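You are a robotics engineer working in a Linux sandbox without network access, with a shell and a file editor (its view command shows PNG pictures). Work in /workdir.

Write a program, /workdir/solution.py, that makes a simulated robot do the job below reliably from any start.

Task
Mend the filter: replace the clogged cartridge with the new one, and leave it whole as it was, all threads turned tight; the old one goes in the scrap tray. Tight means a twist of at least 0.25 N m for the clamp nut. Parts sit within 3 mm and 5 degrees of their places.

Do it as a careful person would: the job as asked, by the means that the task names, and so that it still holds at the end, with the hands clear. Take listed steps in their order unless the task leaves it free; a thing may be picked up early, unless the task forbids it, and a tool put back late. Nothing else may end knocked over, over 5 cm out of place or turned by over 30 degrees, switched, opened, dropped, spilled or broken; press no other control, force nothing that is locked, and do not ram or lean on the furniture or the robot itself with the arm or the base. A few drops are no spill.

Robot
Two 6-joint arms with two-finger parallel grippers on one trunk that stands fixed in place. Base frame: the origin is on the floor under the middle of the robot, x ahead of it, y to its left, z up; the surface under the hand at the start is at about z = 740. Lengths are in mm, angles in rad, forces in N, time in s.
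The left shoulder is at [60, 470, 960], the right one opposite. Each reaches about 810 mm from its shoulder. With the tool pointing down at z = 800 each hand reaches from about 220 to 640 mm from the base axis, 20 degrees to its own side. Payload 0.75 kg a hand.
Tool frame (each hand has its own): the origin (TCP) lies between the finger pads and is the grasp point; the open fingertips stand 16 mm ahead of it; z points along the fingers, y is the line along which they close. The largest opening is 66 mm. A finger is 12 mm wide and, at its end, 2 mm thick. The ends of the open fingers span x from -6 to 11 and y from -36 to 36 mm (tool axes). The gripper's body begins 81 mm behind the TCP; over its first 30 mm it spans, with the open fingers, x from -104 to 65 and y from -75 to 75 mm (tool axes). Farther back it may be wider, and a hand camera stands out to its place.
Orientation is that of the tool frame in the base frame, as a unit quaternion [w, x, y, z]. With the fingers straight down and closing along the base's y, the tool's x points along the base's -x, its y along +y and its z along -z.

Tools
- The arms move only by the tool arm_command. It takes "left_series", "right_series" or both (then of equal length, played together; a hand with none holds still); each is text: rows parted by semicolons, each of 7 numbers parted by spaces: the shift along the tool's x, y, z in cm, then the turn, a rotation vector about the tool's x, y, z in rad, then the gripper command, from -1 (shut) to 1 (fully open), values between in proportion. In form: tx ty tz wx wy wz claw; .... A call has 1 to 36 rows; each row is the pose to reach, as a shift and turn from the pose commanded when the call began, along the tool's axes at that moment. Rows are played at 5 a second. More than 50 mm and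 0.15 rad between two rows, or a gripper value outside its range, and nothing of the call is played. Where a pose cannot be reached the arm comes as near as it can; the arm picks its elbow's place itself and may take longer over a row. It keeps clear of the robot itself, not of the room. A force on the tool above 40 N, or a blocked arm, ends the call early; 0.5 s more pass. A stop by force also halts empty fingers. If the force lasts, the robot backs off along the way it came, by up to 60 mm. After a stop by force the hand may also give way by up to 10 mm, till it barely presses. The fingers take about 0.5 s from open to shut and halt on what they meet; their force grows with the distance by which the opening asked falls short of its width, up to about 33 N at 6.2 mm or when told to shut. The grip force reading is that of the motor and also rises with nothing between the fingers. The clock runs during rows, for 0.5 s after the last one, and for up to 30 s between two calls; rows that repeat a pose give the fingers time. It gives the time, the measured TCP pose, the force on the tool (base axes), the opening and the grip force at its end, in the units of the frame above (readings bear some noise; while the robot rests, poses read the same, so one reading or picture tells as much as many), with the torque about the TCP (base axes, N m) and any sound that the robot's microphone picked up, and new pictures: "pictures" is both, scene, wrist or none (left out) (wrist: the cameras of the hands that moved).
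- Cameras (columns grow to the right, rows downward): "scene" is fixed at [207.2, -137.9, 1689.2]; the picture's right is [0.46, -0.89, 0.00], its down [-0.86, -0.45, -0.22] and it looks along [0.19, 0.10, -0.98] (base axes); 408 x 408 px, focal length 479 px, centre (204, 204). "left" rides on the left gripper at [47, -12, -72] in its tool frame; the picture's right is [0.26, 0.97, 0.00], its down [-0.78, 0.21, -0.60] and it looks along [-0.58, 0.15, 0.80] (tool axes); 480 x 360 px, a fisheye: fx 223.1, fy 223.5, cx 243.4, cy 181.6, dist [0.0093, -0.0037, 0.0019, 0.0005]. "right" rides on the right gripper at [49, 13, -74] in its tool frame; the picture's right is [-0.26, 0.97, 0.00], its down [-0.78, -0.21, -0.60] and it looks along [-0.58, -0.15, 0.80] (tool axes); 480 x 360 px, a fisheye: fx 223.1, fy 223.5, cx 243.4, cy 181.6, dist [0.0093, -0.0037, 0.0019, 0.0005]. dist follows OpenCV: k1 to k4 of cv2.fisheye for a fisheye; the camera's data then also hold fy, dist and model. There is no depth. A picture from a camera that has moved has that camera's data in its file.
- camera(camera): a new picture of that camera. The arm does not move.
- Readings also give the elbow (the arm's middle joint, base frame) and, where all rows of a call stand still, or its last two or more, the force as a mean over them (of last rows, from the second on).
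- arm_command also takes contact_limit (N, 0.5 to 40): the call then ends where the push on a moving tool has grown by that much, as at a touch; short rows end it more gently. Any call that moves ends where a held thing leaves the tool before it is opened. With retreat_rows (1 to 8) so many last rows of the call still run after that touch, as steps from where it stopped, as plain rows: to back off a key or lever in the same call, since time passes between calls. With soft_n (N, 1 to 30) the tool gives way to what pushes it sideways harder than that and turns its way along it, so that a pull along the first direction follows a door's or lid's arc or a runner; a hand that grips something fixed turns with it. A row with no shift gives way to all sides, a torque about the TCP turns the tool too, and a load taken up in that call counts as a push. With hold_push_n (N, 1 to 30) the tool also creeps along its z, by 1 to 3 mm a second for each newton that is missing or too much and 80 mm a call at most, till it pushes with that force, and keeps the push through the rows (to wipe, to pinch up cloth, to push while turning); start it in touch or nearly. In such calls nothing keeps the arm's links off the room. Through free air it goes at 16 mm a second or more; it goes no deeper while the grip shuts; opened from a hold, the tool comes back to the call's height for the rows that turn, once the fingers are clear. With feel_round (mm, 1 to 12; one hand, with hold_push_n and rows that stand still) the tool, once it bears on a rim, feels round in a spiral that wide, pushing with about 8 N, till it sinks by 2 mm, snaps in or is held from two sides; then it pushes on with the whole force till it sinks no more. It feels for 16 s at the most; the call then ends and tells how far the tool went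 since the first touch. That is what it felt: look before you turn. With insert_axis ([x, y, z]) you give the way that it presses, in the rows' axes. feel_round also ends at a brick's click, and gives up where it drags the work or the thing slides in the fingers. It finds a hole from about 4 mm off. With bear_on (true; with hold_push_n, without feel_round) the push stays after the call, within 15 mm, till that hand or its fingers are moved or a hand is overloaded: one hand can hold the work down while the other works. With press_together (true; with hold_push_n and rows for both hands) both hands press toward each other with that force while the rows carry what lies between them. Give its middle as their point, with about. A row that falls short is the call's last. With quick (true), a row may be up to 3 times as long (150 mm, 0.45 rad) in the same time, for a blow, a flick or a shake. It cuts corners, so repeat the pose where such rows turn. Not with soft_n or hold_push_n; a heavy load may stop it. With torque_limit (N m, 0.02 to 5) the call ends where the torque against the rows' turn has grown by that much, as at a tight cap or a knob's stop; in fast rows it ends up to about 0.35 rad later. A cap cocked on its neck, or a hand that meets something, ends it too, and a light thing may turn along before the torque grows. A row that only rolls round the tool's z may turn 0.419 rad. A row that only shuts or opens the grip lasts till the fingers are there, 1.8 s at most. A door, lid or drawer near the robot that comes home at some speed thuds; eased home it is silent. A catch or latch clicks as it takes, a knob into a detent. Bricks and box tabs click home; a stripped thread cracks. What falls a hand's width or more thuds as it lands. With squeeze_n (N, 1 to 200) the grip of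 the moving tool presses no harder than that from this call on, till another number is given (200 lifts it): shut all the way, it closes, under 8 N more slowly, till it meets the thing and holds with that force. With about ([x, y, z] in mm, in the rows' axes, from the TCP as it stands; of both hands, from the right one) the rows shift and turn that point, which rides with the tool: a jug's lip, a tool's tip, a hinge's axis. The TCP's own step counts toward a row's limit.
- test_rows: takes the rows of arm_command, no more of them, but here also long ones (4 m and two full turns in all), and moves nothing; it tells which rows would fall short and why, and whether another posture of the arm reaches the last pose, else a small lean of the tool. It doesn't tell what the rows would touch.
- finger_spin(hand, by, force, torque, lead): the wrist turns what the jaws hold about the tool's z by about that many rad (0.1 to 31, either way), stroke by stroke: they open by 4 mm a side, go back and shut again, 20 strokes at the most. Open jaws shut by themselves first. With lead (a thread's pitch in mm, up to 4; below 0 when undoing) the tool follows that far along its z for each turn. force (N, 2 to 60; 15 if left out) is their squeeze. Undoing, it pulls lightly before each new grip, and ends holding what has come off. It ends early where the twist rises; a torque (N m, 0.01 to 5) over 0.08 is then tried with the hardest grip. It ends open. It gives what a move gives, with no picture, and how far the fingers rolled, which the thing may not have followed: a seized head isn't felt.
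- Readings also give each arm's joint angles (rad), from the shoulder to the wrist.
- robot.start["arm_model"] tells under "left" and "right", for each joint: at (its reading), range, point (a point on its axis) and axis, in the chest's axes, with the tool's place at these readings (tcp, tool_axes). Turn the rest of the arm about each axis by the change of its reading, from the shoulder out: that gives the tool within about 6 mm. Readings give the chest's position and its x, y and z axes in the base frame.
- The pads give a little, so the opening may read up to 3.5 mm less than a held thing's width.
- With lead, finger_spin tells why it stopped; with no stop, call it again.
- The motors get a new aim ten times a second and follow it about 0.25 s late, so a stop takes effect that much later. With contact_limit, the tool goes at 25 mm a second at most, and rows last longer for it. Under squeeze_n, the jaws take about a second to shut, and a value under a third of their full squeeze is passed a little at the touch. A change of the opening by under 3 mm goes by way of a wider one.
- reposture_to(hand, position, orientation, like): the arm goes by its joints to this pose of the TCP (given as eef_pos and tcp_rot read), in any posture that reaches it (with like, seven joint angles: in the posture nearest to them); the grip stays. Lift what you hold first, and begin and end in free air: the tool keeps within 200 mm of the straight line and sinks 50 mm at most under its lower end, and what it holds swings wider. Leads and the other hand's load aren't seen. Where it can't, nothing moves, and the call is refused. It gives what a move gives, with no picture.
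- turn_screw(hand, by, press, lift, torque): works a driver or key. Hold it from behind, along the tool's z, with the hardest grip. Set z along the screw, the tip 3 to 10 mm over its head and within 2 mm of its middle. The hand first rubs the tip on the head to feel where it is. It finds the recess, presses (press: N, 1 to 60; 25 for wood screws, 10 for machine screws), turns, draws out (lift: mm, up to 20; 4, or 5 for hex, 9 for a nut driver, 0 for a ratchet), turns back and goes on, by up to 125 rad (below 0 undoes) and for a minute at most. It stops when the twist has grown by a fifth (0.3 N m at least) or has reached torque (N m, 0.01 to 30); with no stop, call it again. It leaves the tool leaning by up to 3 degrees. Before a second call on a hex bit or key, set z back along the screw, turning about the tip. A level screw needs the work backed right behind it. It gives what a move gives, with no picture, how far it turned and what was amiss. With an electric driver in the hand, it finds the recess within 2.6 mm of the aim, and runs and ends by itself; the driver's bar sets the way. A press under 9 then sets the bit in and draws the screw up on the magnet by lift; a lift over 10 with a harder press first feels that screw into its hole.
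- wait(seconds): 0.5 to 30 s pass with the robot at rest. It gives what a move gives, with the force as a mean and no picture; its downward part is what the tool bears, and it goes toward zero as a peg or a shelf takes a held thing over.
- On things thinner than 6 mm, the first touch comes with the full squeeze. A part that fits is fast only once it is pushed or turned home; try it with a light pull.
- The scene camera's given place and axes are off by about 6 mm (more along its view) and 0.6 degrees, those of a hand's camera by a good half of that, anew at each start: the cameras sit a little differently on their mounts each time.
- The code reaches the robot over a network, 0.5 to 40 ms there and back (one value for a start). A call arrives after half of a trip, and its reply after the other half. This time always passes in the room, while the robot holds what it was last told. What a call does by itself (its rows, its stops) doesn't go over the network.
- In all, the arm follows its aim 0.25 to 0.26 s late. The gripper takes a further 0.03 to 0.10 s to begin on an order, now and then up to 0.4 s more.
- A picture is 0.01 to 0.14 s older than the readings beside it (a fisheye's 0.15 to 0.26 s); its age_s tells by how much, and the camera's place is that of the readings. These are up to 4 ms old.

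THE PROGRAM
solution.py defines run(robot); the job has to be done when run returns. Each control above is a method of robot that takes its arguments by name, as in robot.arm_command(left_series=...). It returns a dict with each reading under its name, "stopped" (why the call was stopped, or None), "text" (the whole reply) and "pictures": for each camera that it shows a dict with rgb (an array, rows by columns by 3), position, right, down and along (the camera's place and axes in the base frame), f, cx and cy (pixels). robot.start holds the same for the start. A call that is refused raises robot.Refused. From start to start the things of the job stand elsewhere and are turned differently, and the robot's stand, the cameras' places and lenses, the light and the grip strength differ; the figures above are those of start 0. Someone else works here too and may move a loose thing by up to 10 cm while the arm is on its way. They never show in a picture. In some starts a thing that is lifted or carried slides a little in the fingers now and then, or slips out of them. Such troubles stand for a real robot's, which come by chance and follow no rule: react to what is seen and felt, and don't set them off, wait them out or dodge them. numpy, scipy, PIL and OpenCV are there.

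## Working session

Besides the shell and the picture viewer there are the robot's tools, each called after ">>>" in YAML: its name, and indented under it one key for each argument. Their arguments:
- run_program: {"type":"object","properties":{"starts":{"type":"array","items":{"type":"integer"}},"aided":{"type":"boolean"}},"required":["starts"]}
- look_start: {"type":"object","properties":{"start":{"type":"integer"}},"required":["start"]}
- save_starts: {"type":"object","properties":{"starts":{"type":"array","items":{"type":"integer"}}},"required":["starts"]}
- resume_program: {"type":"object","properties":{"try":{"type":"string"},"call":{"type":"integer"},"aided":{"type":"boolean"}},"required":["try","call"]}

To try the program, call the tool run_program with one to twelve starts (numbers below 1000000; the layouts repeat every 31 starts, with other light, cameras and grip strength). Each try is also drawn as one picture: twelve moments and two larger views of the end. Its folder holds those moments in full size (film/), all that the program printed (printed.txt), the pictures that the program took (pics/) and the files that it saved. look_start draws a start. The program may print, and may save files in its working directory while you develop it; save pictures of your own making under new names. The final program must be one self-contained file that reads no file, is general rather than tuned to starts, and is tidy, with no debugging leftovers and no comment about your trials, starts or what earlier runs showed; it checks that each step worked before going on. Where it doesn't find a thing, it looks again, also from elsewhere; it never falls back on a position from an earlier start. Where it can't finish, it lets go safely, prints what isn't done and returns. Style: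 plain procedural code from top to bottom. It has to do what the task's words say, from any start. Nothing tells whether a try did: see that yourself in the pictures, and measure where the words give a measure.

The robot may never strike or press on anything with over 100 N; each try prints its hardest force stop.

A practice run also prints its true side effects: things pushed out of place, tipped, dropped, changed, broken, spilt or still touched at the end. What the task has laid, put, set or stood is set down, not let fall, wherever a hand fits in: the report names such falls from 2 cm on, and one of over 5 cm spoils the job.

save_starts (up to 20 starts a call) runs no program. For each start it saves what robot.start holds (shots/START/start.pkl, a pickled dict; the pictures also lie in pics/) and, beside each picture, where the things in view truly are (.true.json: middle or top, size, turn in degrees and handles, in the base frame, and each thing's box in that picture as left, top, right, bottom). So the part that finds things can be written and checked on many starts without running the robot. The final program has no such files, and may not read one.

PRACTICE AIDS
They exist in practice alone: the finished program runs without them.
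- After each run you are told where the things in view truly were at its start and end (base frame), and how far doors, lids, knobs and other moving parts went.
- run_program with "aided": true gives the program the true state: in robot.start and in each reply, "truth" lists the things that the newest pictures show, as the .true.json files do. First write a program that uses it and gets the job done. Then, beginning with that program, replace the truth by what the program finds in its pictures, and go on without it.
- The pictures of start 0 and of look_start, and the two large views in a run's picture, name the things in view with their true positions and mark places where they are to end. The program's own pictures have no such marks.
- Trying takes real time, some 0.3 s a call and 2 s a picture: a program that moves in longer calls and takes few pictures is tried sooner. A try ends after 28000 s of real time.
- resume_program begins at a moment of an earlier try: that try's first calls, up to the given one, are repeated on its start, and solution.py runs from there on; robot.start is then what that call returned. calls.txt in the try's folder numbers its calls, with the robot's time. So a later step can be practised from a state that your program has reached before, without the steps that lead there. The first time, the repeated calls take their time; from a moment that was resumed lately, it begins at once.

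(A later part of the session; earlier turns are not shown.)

```bash
cd /workdir && ls && wc -l dev/*.py && cat dev/vis.py
```

```text
dev
dev_015
ed.py
mk.sh
o.sh
pics
runs
shots
solution.py
start0
tmp
  204 dev/ctl.py
   27 dev/dbg.py
   40 dev/geo.py
  774 dev/job.py
  469 dev/vis.py
  106 dev/wrap.py
 1620 total
"""Replaces the clogged cartridge of the filter.

The hand camera finds the things by matching simple solid models to its pictures. Sightings of the
bolted filter also teach how far the arm's readings are off. Lengths are in mm, angles in rad.
"""
from types import SimpleNamespace

import cv2
import numpy as np
from scipy.spatial.transform import Rotation

UP = np.array([0.0, 0.0, 1.0])
QUARTER = np.pi / 2


class Unfinished(Exception):
    """The job cannot go on."""


class Lost(Exception):
    """A part is not where it should be, and has to be fetched again."""


# ---------------------------------------------------------------- poses

def frame(place=(0, 0, 0), turn=(0, 0, 0)):
    """4 x 4 pose from a position and a rotation vector or matrix."""
    pose = np.eye(4)
    turn = np.array(turn, float)
    pose[:3, :3] = turn if turn.ndim == 2 else cv2.Rodrigues(turn)[0]
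    pose[:3, 3] = place
    return pose


def inverse(pose):
    return frame(-pose[:3, :3].T @ pose[:3, 3], pose[:3, :3].T)


def carry(pose, points):
    return np.asarray(points, float) @ pose[:3, :3].T + pose[:3, 3]


def rotvec(pose):
    return Rotation.from_matrix(pose[:3, :3]).as_rotvec()


def unit(v):
    v = np.asarray(v, float)
    return v / (np.linalg.norm(v, axis=-1, keepdims=True) + 1e-12)


def swing(a, b):
    """The least rotation that takes direction a to direction b."""
    axis = np.cross(a, b)
    return unit(axis) * np.arctan2(np.linalg.norm(axis), np.dot(a, b))


def difference(pose, other):
    """Shift and turn, in base axes, that lead from other to pose."""
    return np.r_[pose[:3, 3] - other[:3, 3], rotvec(pose @ inverse(other))]


def displaced(pose, shift=(0, 0, 0), turn=(0, 0, 0)):
    return frame(pose[:3, 3] + shift, frame(turn=turn)[:3, :3] @ pose[:3, :3])


def apart(pose, other):
    """Level distance between two poses."""
    return np.hypot(*(pose[:2, 3] - other[:2, 3]))


def flat(heading):
    return np.array([np.cos(heading), np.sin(heading), 0])


def ramp(value, zero, one):
    return np.clip((value - zero) / (one - zero), 0, 1)


# ---------------------------------------------------------------- the things

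HIDDEN, MAT, PLATE, BLOCK, RED, RED_TOP, CAP, PLEATS, HOLE, SOOT, GLASS, YELLOW = range(12)
COLOURS = np.array([
    [0, 0, 0], [105, 140, 118], [100, 100, 108], [85, 120, 160], [150, 45, 42], [205, 75, 70],
    [240, 240, 238], [155, 150, 138], [60, 60, 60], [45, 45, 42], [117, 135, 122], [190, 165, 55]], float)


def box(paint, half_x, half_y, foot, top):
    return "box", paint, np.array([-half_x, -half_y, foot]), np.array([half_x, half_y, top])


def can(paint, radius, foot, top):
    return "can", paint, np.array([-radius, -radius, foot]), np.array([radius, radius, top])


def model(name, shapes, seat=0.0, tilts=(), waist=0.0):
    """A thing whose origin is the middle of its foot.

    seat: that foot's height in the whole filter. tilts: how far from upright it may lie after a
    fall. waist: where along its axis it is gripped then."""
    half_x, half_y, height = np.max([shape[3] for shape in shapes], 0)
    return SimpleNamespace(name=name, shapes=shapes, seat=seat, tilts=tilts, waist=waist, height=height,
                           radius=half_x, size=np.linalg.norm([half_x, half_y, height / 2]))


def middle(thing, pose):
    return carry(pose, thing.height / 2 * UP)


def resting(part, ground, tilt=0.0, heading=0.0):
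    """The pose of a round part whose middle is over the point ground, tilted toward heading."""
    pose = frame(turn=heading * UP) @ frame(turn=(0, tilt, 0)) @ frame(-part.height / 2 * UP)
    corners = [(x, 0, z) for _, _, low, high in part.shapes for x in (low[0], high[0]) for z in (low[2], high[2])]
    return displaced(pose, ground - carry(pose, corners)[:, 2].min() * UP)


def postures(part, ground):
    """All the ways in which a part can rest on the point ground, upright first."""
    return [resting(part, ground, tilt, heading) for tilt in (0, *part.tilts)
            for heading in np.arange(12 if np.sin(tilt) > 0.1 else 1) * np.pi / 6]


def lifted(shapes, height):
    return [(kind, paint, low + height * UP, high + height * UP) for kind, paint, low, high in shapes]


TABLE = 740.0
ROD_TOP = 128.4
PITCH = 1.25
THREAD = 7.5
TRAY_FLOOR = 4.0
NUT = model("clamp nut", [can(RED, 10, 0, 13.2), can(RED, 18.9, 13.2, 27.95),
                          can(RED_TOP, 18.9, 27.95, 28)], 116, (0.97, QUARTER, np.pi), 20.5)
DOME = model("dome", [can(GLASS, 28, 0, 76)], 40, (QUARTER, np.pi), 46)
DOME_CEILING, DOME_HOLE = can(GLASS, 25.2, 71.5, 71.6), can(GLASS, 4.8, 71.6, 76)
OLD = model("clogged cartridge", [can(SOOT, 19, 0, 60)], 48, (QUARTER,), 34)
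NEW = model("new cartridge", [can(CAP, 19, 0, 3), can(PLEATS, 18.5, 3, 57), can(CAP, 19, 57, 59.95),
                              can(HOLE, 5.3, 59.95, 60)], 48, (QUARTER,), 34)
TRAY = model("scrap tray", [box(YELLOW, 75, 60, 0, 35)])
BASE = model("filter", [box(PLATE, 54.9, 75, 0, 6), box(BLOCK, 37.2, 44.4, 6, 38.7),
                        box(HIDDEN, 12, 78, 10, 34)])
ROD = [can(HIDDEN, 25, 38.7, 48), can(HIDDEN, 4, 48, ROD_TOP)]
WHOLE = model("filter", [*BASE.shapes, can(HIDDEN, 29.5, DOME.seat, NUT.seat - 12),
                         *lifted(NUT.shapes[1:], NUT.seat)])


# ---------------------------------------------------------------- pictures

def given_pose(pic):
    axes = np.array([pic["right"], pic["down"], pic["along"]], float).T
    return frame(pic["position"], Rotation.from_matrix(axes).as_matrix())


def project(pic, points):
    """Pixels of points that are given in the camera's frame."""
    x, y, z = np.moveaxis(np.asarray(points, float), -1, 0)
    if pic.get("model") == "fisheye":
        r = np.hypot(x, y) + 1e-9
        angle = np.arctan2(r, z)
        scale = angle * np.polyval([*pic["dist"][::-1], 1], angle ** 2) / r
    else:
        scale = 1 / np.maximum(z, 1)
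    return np.stack([pic["cx"] + pic["f"] * x * scale,
                     pic["cy"] + pic.get("fy", pic["f"]) * y * scale], -1)


def rays(pic, pixels):
    """Unit rays of pixels, in the camera's frame."""
    u, v = np.moveaxis(np.asarray(pixels, float), -1, 0)
    x, y = (u - pic["cx"]) / pic["f"], (v - pic["cy"]) / pic.get("fy", pic["f"])
    if pic.get("model") != "fisheye":
        return unit(np.stack([x, y, np.ones_like(x)], -1))
    r = angle = np.hypot(x, y) + 1e-9
    for _ in range(4):
        angle = r / np.polyval([*pic["dist"][::-1], 1], angle ** 2)
    return np.stack([np.sin(angle) * x / r, np.sin(angle) * y / r, np.cos(angle)], -1)


def sample(image, pixels):
    pixels = np.asarray(pixels, np.float32)
    return cv2.remap(image, pixels[..., 0], pixels[..., 1], cv2.INTER_CUBIC,
                     borderMode=cv2.BORDER_REPLICATE)


def in_view(pic, pixels):
    """Which of a table of pixels lie in the picture and clear of the fingers."""
    rows, cols = pic["rgb"].shape[:2]
    u, v = pixels[..., 0], pixels[..., 1]
    inside = (u > 1) & (u < cols - 2) & (v > 1) & (v < rows - 2)
    if "fingers" in pic:
        inside &= (np.hypot(u - pic["cx"], v - pic["cy"]) < 236) & (sample(pic["fingers"], pixels) == 0)
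    return inside


def balanced(pic):
    """Adds the picture with its brightness and colour cast evened out on the green mat."""
    rgb = pic["rgb"].astype(np.float32)
    r, g, b = np.moveaxis(cv2.GaussianBlur(rgb, (0, 0), 2) + 1, -1, 0)
    mat = (g * g > 1.25 * r * b) & (g > 50) & (b > 0.85 * r) & (b < 1.1 * g)
    gain = COLOURS[MAT] / np.median(rgb[mat], 0) if mat.sum() > 1500 else np.ones(3)
    return dict(pic, colour=cv2.GaussianBlur(rgb * gain.astype(np.float32), (0, 0), 0.7),
                pose=given_pose(pic))


def likeness(colour):
    """How well each pixel suits each paint (0 to 1)."""
    r, g, b = np.log(np.moveaxis(np.maximum(colour, 0), -1, 0) + 8)
    green, light = g - (r + b) / 2, colour.mean(-1)
    plain = ramp(np.abs(r - b), 0.45, 0.3)
    grey = plain * ramp(np.abs(green), 0.16, 0.08)
    on_mat = (green > 0.12) & (plain > 0.5)
    green_share = green / (np.percentile(green[on_mat], 60) if on_mat.sum() > 50 else 0.21)
    red = ramp(r - g, 0.35, 0.6) * ramp(g - b, 0.55, 0.3)
    glass = plain * ramp(green_share, 0.85, 0.65) * ramp(green_share, 0.05, 0.2) * ramp(light, 60, 85)
    return {MAT: plain * ramp(green, 0.1, 0.15) * ramp(green, 0.5, 0.4),
            PLATE: grey * ramp(light, 170, 130), BLOCK: ramp(b - r, 0.25, 0.45) * ramp(b - g, 0.05, 0.15),
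            RED: red, RED_TOP: red, GLASS: glass,
            CAP: grey * ramp(light, 135, 180), PLEATS: grey * ramp(light, 235, 200) * ramp(light, 40, 70),
            SOOT: ramp(light, 90, 65) * ramp(green, 0.2, 0.12),
            YELLOW: ramp(g - b, 0.45, 0.7) * ramp(r - g, 0.5, 0.35)}


# ---------------------------------------------------------------- finding things by their colours

def ray_depths(shape, origin, directions):
    """How far each ray goes till it meets the shape (inf where it misses)."""
    kind, _, low, high = shape
    d = np.where(np.abs(directions) < 1e-9, 1e-9, directions)
    a, b = (low - origin) / d, (high - origin) / d
    enter, leave = np.minimum(a, b).max(-1), np.maximum(a, b).min(-1)
    if kind == "can":
        square = d[..., 0] ** 2 + d[..., 1] ** 2
        middle = -(d[..., :2] @ origin[:2]) / square
        spread = middle ** 2 - (origin[:2] @ origin[:2] - high[0] ** 2) / square
        root = np.sqrt(np.maximum(spread, 0))
        enter, leave = np.maximum(enter, middle - root), np.minimum(leave, middle + root)
    return np.where((enter < leave) & (enter > 0), enter, np.inf)


def paints_along(shapes, eye, directions):
    """The paint and the depth that rays from eye meet."""
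    paint, depth = np.full(directions.shape[:-1], MAT), np.full(directions.shape[:-1], np.inf)
    for shape in shapes:
        met = ray_depths(shape, eye, directions)
        paint[met < depth] = shape[1]
        depth = np.minimum(depth, met)
    return paint, depth


def match(pic, thing, pose, span):
    """Slides a thing level, by up to span, to where the picture looks most like it.

    Returns that pose and a score (0 to 1)."""
    eye, centre = pic["pose"][:3, 3], middle(thing, pose)
    grain = thing.size / 17
    slide = int(span / grain) + 1
    steps = grain * np.arange(-20 - slide, 21 + slide)
    across = unit(np.cross(centre - eye, [1, 0, 0]))
    points = centre + steps[:, None] * across + steps[:, None, None] * unit(np.cross(centre - eye, across))
    pixels = project(pic, carry(inverse(pic["pose"]), points))
    seen = in_view(pic, pixels)
    if not seen[20:-20, 20:-20].any():
        return pose, 0.0
    suits = likeness(sample(pic["colour"], pixels))
    directions = unit(points[slide:-slide, slide:-slide] - eye) @ pose[:3, :3]
    paint = paints_along(thing.shapes, carry(inverse(pose), eye), directions)[0]
    regions = [(paint == p, suits[p]) for p in suits if p != MAT and np.sum(paint == p) > 8]
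    ring = (cv2.dilate(np.uint8(paint != MAT), np.ones((7, 7), np.uint8)) > 0) & (paint == MAT)
    alike = np.max([suit for _, suit in regions], 0)
    regions.append((ring, (0.6 + 0.4 * suits[MAT]) * (1 - 0.9 * alike)))
    logs = [np.log(0.02 + cv2.matchTemplate(np.float32(np.where(seen, suit, 0.25)),
                                            np.float32(mask / mask.sum()), cv2.TM_CCORR))
            for mask, suit in regions]
    score = np.exp(np.average(logs, 0, [np.sqrt(mask.sum()) for mask, _ in regions]))
    row, col = np.unravel_index(score.argmax(), score.shape)
    ray = points[row + 20, col + 20] - eye
    return displaced(pose, eye + ray * (centre[2] - eye[2]) / ray[2] - centre), float(score.max())


def best_of(findings):
    return max(findings, key=lambda finding: finding[1])


def search(pic, thing, poses, plausible=lambda pose: True):
    """Slides each of the poses all over the table. Returns the best match and its score."""
    found = [match(pic, thing, displaced(pose, (x, y, 0)), 60)
             for x in range(190, 740, 90) for y in range(-450, 541, 90) for pose in poses]
    found = sorted((finding for finding in found if plausible(finding[0])), key=lambda finding: -finding[1])
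    return best_of([(poses[0], 0.0), *(match(pic, thing, pose, 15) for pose, _ in found[:12])])


# ---------------------------------------------------------------- measuring things by their edges

RESTING = [10, 10, 1, 0.008, 0.008, 0.15]


def outline(shape, eye, spacing):
    """Points and tangents along the edges of a shape as seen from eye."""
    kind, _, low, high = shape
    points, tangents, lines = [], [], []
    if kind == "box":
        corners = np.array([[x, y, z] for x in (low[0], high[0]) for y in (low[1], high[1])
                            for z in (low[2], high[2])])
        lines = [(corners[i], corners[i | bit]) for i in range(8) for bit in (1, 2, 4) if not i & bit]
    else:
        radius = high[0]
        angles = np.linspace(0, 2 * np.pi, max(20, int(2 * np.pi * radius / spacing)), endpoint=False)
        ring = np.stack([np.cos(angles), np.sin(angles), 0 * angles], 1)
        for z in (high[2], low[2])[:1 + int(high[2] - low[2] > 0.5)]:
            points.append(radius * ring + z * UP)
            tangents.append(np.cross(UP, ring))
        away = np.hypot(eye[0], eye[1])
        if away > radius:
            for side in (-1, 1):
                at = radius * flat(np.arctan2(eye[1], eye[0]) + side * np.arccos(radius / away))
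                lines.append((at + low[2] * UP, at + high[2] * UP))
    for a, b in lines:
        across = np.linalg.norm(np.cross(b - a, unit((a + b) / 2 - eye)))
        along = np.linspace(0, 1, int(across / spacing) + 1)[1:-1, None]
        points.append(a + along * (b - a))
        tangents.append(np.repeat(unit(b - a)[None], len(along), 0))
    return np.concatenate(points), np.concatenate(tangents)


def edge_normals(pic, pose, points, tangents):
    pixels = project(pic, carry(pose, points))
    along = unit(project(pic, carry(pose, points + 0.05 * tangents)) - pixels)
    return pixels, np.stack([-along[:, 1], along[:, 0]], 1)


def visible_edges(pic, pose, shapes):
    """Edge points of a body that part two paints, and the change of colour across each."""
    eye = inverse(pose)[:3, 3]
    parts = [outline(s, eye, 4 * np.linalg.norm(eye - s[3][2] * UP) / pic["f"])
             for s in shapes if s[1] != HIDDEN]
    points, tangents = (np.concatenate(part) for part in zip(*parts))
    pixels, normals = edge_normals(pic, pose, points, tangents)
    probes = pixels[:, None] + np.array([-3, -0.15, 0.15, 3])[:, None] * normals[:, None]
    paint, depth = paints_along(shapes, eye, rays(pic, probes) @ pose[:3, :3])
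    paint[(paint == HIDDEN) & np.isin(paint, (RED, RED_TOP)).any(1, keepdims=True)] = GLASS
    keep = (paint[:, 0] == paint[:, 1]) & (paint[:, 2] == paint[:, 3]) & (paint[:, 1] != paint[:, 2])
    keep &= ((paint != HIDDEN) & in_view(pic, probes)).all(1)
    keep &= np.abs(depth[:, 1:3].min(1) - np.linalg.norm(points - eye, axis=1)) < 12
    change = COLOURS[paint[:, 2]] - COLOURS[paint[:, 1]]
    by_light = np.isin(paint, (CAP, HOLE, SOOT)).any(1) | np.isin(paint, (RED, RED_TOP)).all(1)
    change[~by_light] -= change[~by_light].mean(1, keepdims=True)
    return points[keep], pixels[keep], normals[keep], change[keep]


def dome_edges(pic, pose, shapes):
    """Edge points of the see-through dome: it greys what is behind it, and its lid is a little brighter."""
    eye, edges = inverse(pose)[:3, 3], []
    for shape in (*shapes, DOME_CEILING, DOME_HOLE):
        points, pixels, normals, change = visible_edges(pic, pose, [shape])
        inward = np.sign(change[:, :1])
        behind = pic["colour"][tuple(np.round(pixels[:, ::-1]).astype(int).T)]
        light = behind.mean(1, keepdims=True)
        change = np.clip(light, 105, 150) - behind
        if shape is DOME_CEILING:
            near = np.sum((eye - points)[:, :2] * points[:, :2], 1, keepdims=True) > 0
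            change = np.where(near, 22, change + 10)
        elif shape is DOME_HOLE:
            change = np.full_like(change, -22)
        plain = np.linalg.norm(change, axis=1) > 10
        edges.append([values[plain] for values in (points, pixels, normals, inward * change)])
    return [np.concatenate(values) for values in zip(*edges)]


def find_edges(pic, pixels, normals, change, reach):
    """Where, along each normal, the colour changes as expected, and how clearly (0 to 1)."""
    steps = np.arange(-reach - 1.5, reach + 1.6, 0.5)
    line = pixels[:, None] + steps[:, None] * normals[:, None]
    side = np.stack([normals[:, 1], -normals[:, 0]], 1)[:, None]
    colour = sum(sample(pic["colour"], line + k * side) for k in (-1.3, 0, 1.3)) / 3
    level = np.einsum("nsc,nc->ns", colour, change / (change ** 2).sum(1, keepdims=True))
    rise, steps = level[:, 4:] - level[:, :-4], steps[2:-2]
    peak = (rise[:, 1:-1] >= rise[:, :-2]) & (rise[:, 1:-1] >= rise[:, 2:])
    score = np.where(peak, np.minimum(rise[:, 1:-1], 0.4), -1) * (1 - 0.4 * (steps[1:-1] / reach) ** 2)
    row, best = np.arange(len(pixels)), score.argmax(1) + 1
    a, b, c = rise[row, best - 1], rise[row, best], rise[row, best + 1]
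    offset = steps[best] + 0.25 * np.clip((a - c) / np.minimum(a - 2 * b + c, -1e-6), -2, 2)
    return pixels + offset[:, None] * normals, ramp(score.max(1), 0.05, 0.2)


def align(pic, guess, edges, slack, hub, reaches):
    """Moves a body's pose (camera frame) till its edges lie on those of the picture.

    slack: how far (mm, rad) it may stray from guess, along and about the axes of its frame hub.
    Returns the pose and the share of the edge points that were found."""
    pose, share, weight = guess, 0.0, 1 / np.asarray(slack, float)
    for reach in reaches:
        points, pixels, normals, change = edges(pose)
        if len(points) < 8:
            return pose, 0.0
        found, clear = find_edges(pic, pixels, normals, change, reach)
        for scale in np.maximum(0.5, reach / np.arange(1.5, 8, 1.5)):
            trials = [pose @ hub @ frame(s[:3], s[3:]) @ inverse(hub) for s in 1e-4 * np.eye(7, 6, -1)]
            misses = np.array([((project(pic, carry(t, points)) - found) * normals).sum(1) for t in trials])
            miss, slope = misses[0], (misses[1:] - misses[0]).T / 1e-4
            trust = clear / (1 + (miss / scale) ** 2) / max(0.8, scale)
            stray = difference(inverse(guess @ hub) @ pose @ hub, frame())
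            step = np.linalg.lstsq(np.vstack([slope * trust[:, None], np.diag(weight)]),
                                   -np.r_[miss * trust, stray * weight], rcond=None)[0]
            pose = pose @ hub @ frame(step[:3], step[3:]) @ inverse(hub)
            share = float(np.mean((np.abs(miss) < 1.2) & (clear > 0.2)))
    return pose, share


def measure(pic, thing, pose, slack, reaches=(12, 6, 3), axes=np.eye(3)):
    """A thing's exact pose in the base frame, and the share of its edges that were found."""
    edges = dome_edges if thing is DOME else visible_edges
    seen, share = align(pic, inverse(pic["pose"]) @ pose, lambda p: edges(pic, p, thing.shapes), slack,
                        frame((thing.height - 12) * UP, pose[:3, :3].T @ axes), reaches)
    return pic["pose"] @ seen, share


def recognise(pic, part, ground, span):
    """The pose of a part that rests in any posture within span of ground, and how sure that is (0 to 1)."""
    found = [match(pic, part, match(pic, part, pose, span)[0], 10) for pose in postures(part, ground)]
    bar = max(0.45, best_of(found)[1] - 0.12)
    fits = [(found[0][0], 0.0)]
    for guess, score in found:
        if score > bar:
            pose, share = measure(pic, part, guess, RESTING)
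            afloat = (middle(part, pose) - middle(part, guess))[2]
            fits.append((pose, share * score / (1 + (afloat / 10) ** 2)))
    return best_of(fits)


FINGER_LINES = np.array([[[14.5, 17.6, -20], [7.2, 2.1, 16]], [[7.2, 0, 16], [-2.7, 0, 16]],
                         [[-2.7, 0, 16], [-19.05, 4.56, -30]]])
FINGER_HULLS = [np.array([[7.2, 0, 16], [7.2, 2.1, 16], [-2.7, 0, 16], [-28, 7, -56], [20, 5.5, -40],
                          [19, 27, -40], [14.5, 17.6, -20], [-19, 4.6, -30], [-11, 2.3, -7]]),
                np.array([[20, 5.5, -40], [27, 6, -47], [27, 7, -55], [20, 7, -62], [-28, 7, -56],
                          [-28, 9, -75], [-28, 35, -75], [20, 32, -62], [27, 30, -55], [27, 30, -46],
                          [19, 29, -38]])]


def finger_points(points, side, width):
    return (points + [0, width / 2, 0]) * [1, side, 1]


def hull_mask(pic, bodies):
    """The pixels covered by convex bodies, each given as points in the camera's frame."""
    mask = np.zeros(pic["rgb"].shape[:2], np.uint8)
    for points in bodies:
        cv2.fillConvexPoly(mask, cv2.convexHull(np.round(project(pic, points)).astype(np.int32)), 1)
    return cv2.dilate(mask, np.ones((5, 5), np.uint8))


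def finger_mask(pic, mount, width):
    bodies = [finger_points((hull[:, None] + hull[None]).reshape(-1, 3) / 2, side, width)
              for side in (-1, 1) for hull in FINGER_HULLS]
    return hull_mask(pic, [carry(inverse(mount), body) for body in bodies])


def measure_mount(pic, mount, width):
    """The hand camera's true pose in the tool frame, from the outline of the fingers."""
    points, tangents = [], []
    spots = (np.linspace(0.2, 0.92, 14), np.linspace(0.25, 0.75, 5), np.linspace(0.08, 0.9, 14))
    for side in (-1, 1):
        for (a, b), along in zip(finger_points(FINGER_LINES, side, width), spots):
            points += [a + t * (b - a) for t in along]
            tangents += [side * unit(b - a)] * len(along)
    points, tangents = np.array(points), np.array(tangents)
    change = np.tile(COLOURS[MAT] - COLOURS[SOOT], (len(points), 1))
    pose, share = align(pic, inverse(mount), lambda p: (points, *edge_normals(pic, p, points, tangents), change),
                        [4, 4, 5, 0.006, 0.006, 0.006], frame(mount[:3, 3]), (16, 10, 5, 2.5, 2))
    return inverse(pose), share
```

```bash
cd /workdir && cat dev/ctl.py
```

```text
# ---------------------------------------------------------------- where the arm truly is

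JOINTS = [0, 1, 3, 4, 5, 6]


def reading(rig, name):
    return np.array(rig.reply[f"{rig.hand}_{name}"], float)


def read_pose(rig):
    return frame(reading(rig, "eef_pos"), Rotation.from_quat(np.roll(reading(rig, "tcp_rot"), -1)).as_matrix())


def arm_at(rig, joints):
    """The tool's pose at these joint angles, and how it moves with each joint."""
    arm = rig.robot.start["arm_model"][rig.hand]
    chain, hinges = rig.chest, []
    for i, angle in zip(JOINTS, joints):
        point, axis = np.array(arm["point"][i]), unit(arm["axis"][i])
        hinges.append((carry(chain, point), chain[:3, :3] @ axis))
        chain = chain @ frame(point, axis * (angle - arm["at"][i])) @ frame(-point)
    tool = chain @ frame(arm["tcp"], np.array(arm["tool_axes"]).T)
    return tool, np.array([[*np.cross(axis, tool[:3, 3] - point), *axis] for point, axis in hinges]).T


def joints_for(rig, pose):
    joints = reading(rig, "joint angles")[JOINTS]
    scale = np.array([1, 1, 1, 200, 200, 200.0])
    for _ in range(25):
        tool, slope = arm_at(rig, joints)
        slope = slope * scale[:, None]
        step = np.linalg.solve(slope.T @ slope + 200 * np.eye(6), slope.T @ (difference(pose, tool) * scale))
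        joints = joints + step / max(1, np.abs(step).max() / 0.3)
        if np.abs(step).max() < 1e-3:
            break
    return joints


def error_kinship(a, b):
    """Covariance of the readings' errors at two postures, each (joints, slope).

    The errors are mostly fixed offsets of the joints, with a rest that changes slowly."""
    offsets = np.radians([3.0, 1.0, 1.0, 3.5, 2.5, 2.5]) ** 2
    near = np.exp(-0.5 * np.sum(((a[0] - b[0]) / [0.6, 0.4, 0.5, 1.0, 0.8, 4.0]) ** 2))
    return ((a[1] * offsets) @ b[1].T + np.diag([30, 30, 5, 0, 0, 0]) ** 2
            + near * np.diag([2, 2, 2, 0.01, 0.01, 0.01]) ** 2)


def learn_error(rig, true_pose, doubt):
    """Adds a sighting of the tool's true pose to a Gaussian process of the readings' errors."""
    joints = reading(rig, "joint angles")[JOINTS]
    rig.sightings.append(((joints, arm_at(rig, joints)[1]), difference(true_pose, read_pose(rig)),
                          doubt * np.array([0.3, 0.3, 0.5, 0.003, 0.003, 0.003])))
    postures, errors, noise = zip(*rig.sightings)
    kinship = np.block([[error_kinship(a, b) for b in postures] for a in postures])
    rig.weights = np.linalg.solve(kinship + np.diag(np.concatenate(noise) ** 2), np.concatenate(errors))


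def reading_error(rig, joints):
    if not rig.sightings:
        return np.zeros((2, 3))
    here = joints, arm_at(rig, joints)[1]
    return (np.hstack([error_kinship(here, s[0]) for s in rig.sightings]) @ rig.weights).reshape(2, 3)


def tool_pose(rig):
    """Where the tool truly is."""
    return displaced(read_pose(rig), *reading_error(rig, reading(rig, "joint angles")[JOINTS]))


def as_read(rig, pose):
    """The reading at which the tool truly has this pose."""
    goal = pose
    for _ in range(2):
        goal = displaced(pose, *-reading_error(rig, joints_for(rig, goal)))
    return goal


# ---------------------------------------------------------------- moving the arm

WRIST = np.array([0.0, 0.0, -200.0])
FULL_STRETCH = 606.0
WIDE = 66.0


def shoulder(rig, hand=None):
    return carry(rig.chest, rig.robot.start["arm_model"][hand or rig.hand]["point"][1])


def outward(rig, place):
    x, y, _ = place - shoulder(rig)
    return np.arctan2(y, x)


def stretch(rig, pose):
    return np.linalg.norm(carry(pose, WRIST) - shoulder(rig))


def pointing(rig, place, lean=0.0, twist=0.0):
    """A tool pose that points down, turned by twist from facing away from the shoulder, then leant out."""
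    return frame(place, (outward(rig, place) + twist) * UP) @ frame(turn=(0, np.pi - lean, 0))


def reachable(rig, pose, limit=585):
    """The pose, leant out as far as it takes for the arm to reach it."""
    for _ in range(50):
        if stretch(rig, pose) > limit:
            pose = displaced(pose, turn=0.02 * np.cross(flat(outward(rig, pose[:3, 3])), UP))
    return pose


def play(rig, shift, turn, count, rest=0, **options):
    """Plays a shift and turn (tool axes) in count rows, and notices when a held part has gone."""
    rows = [" ".join(f"{v:.5f}" for v in (*(shift * part / 10), *(turn * part), rig.claw))
            for part in np.minimum(np.arange(1, count + rest + 1) / count, 1)]
    rig.reply = rig.robot.arm_command(**{rig.hand + "_series": ";".join(rows)}, **options)
    if rig.held and (reading(rig, "opening") < 2 * rig.held.radius - 7
                     or "left the tool" in (rig.reply["stopped"] or "")):
        raise Lost(f"the {rig.held.name} slipped out of the fingers")
    return rig.reply["stopped"]


def push(rig, shift, turn=(0, 0, 0), pace=35.0, **options):
    """Moves the command by a shift and turn in base axes, pace mm to a row. Returns why it stopped."""
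    axes = read_pose(rig)[:3, :3]
    count = np.clip(np.ceil(max(np.linalg.norm(shift) / pace, np.linalg.norm(turn) / 0.13)), 1, 34)
    return play(rig, axes.T @ shift, axes.T @ turn, count, **options)


def roll(rig, angle, advance=0.0, pace=0.4, **options):
    """Turns the tool about its own axis, clockwise as seen from above."""
    return play(rig, advance * UP, angle * UP, np.clip(np.ceil(abs(angle) / pace), 1, 34), **options)


def wrist_twist(rig):
    """How far the hand is turned anticlockwise from the middle of its range."""
    axis = arm_at(rig, reading(rig, "joint angles")[JOINTS])[1][3:, -1]
    return -reading(rig, "joint angles")[-1] * np.sign(axis @ read_pose(rig)[:3, 2])


def set_fingers(rig, width):
    rig.claw = 2 * min(width, WIDE) / WIDE - 1
    play(rig, np.zeros(3), np.zeros(3), 1, rest=2)
    return reading(rig, "opening")


def move(rig, pose, **options):
    return push(rig, *difference(as_read(rig, pose), read_pose(rig)).reshape(2, 3), **options)


def settle(rig, pose, within=1.3, height=3.0, point=(0, 0, 0), tries=7):
    """Nudges the arm through its friction till the tool's point lies where pose puts it."""
    goal = as_read(rig, pose)
    for _ in range(tries):
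        now = read_pose(rig)
        miss, turn = carry(goal, point) - carry(now, point), difference(goal, now)[3:]
        level = abs(miss[2]) < height
        if level and np.hypot(*miss[:2]) < within and np.linalg.norm(turn[:2]) < 0.008 + 0.004 * within:
            return
        if nudge(rig, goal, point, miss[2] * (0.2 if level else 0.8)):
            return


def nudge(rig, goal, point, climb):
    """Takes out most of the level miss of the tool's point from the reading goal, and climbs."""
    now = read_pose(rig)
    turn = 0.6 * difference(goal, now)[3:]
    shift = (carry(goal, point) - carry(now, point)) * [0.8, 0.8, 0] + climb * UP
    return push(rig, shift - np.cross(turn, now[:3, :3] @ point), turn, pace=8)


def rise(rig, height):
    """Lifts the tool straight up to about this height over the table, if it is lower."""
    for _ in range(3):
        now = tool_pose(rig)
        lack = rig.table + height - now[2, 3]
        if lack > 5:
            move(rig, reachable(rig, displaced(now, (lack + 8) * UP), 594), pace=20)


def travel(rig, pose):
    """Goes to a pose by way of a height where hand and load clear the filter."""
    if apart(pose, tool_pose(rig)) > 25 or np.linalg.norm(difference(pose, tool_pose(rig))[3:]) > 0.4:
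        cruise = ROD_TOP + 24 + max(28, rig.held.height if rig.held else 0)
        rise(rig, cruise)
        above = reachable(rig, displaced(pose, max(0, rig.table + cruise - pose[2, 3]) * UP), 592)
        if abs(wrist_twist(rig)) > 0.6 and abs(difference(above, tool_pose(rig))[5]) > 0.6:
            roll(rig, wrist_twist(rig))
        move(rig, above)
    if np.linalg.norm(difference(pose, tool_pose(rig))[:3]) > 15:
        move(rig, reachable(rig, pose, 598), pace=25)


def hand_picture(rig):
    rig.reply = rig.robot.wait(seconds=0.5)
    pic = balanced(rig.robot.camera(camera=rig.hand)["pictures"][rig.hand])
    width = reading(rig, "opening")
    mount, share = rig.mounts.get(rig.hand, (None, -1))
    if not rig.sightings:
        new = measure_mount(pic, inverse(read_pose(rig)) @ pic["pose"], width)
        mount, share = rig.mounts[rig.hand] = new if new[1] > share else (mount, share)
    return dict(pic, fingers=finger_mask(pic, mount, width), pose=tool_pose(rig) @ mount)
```

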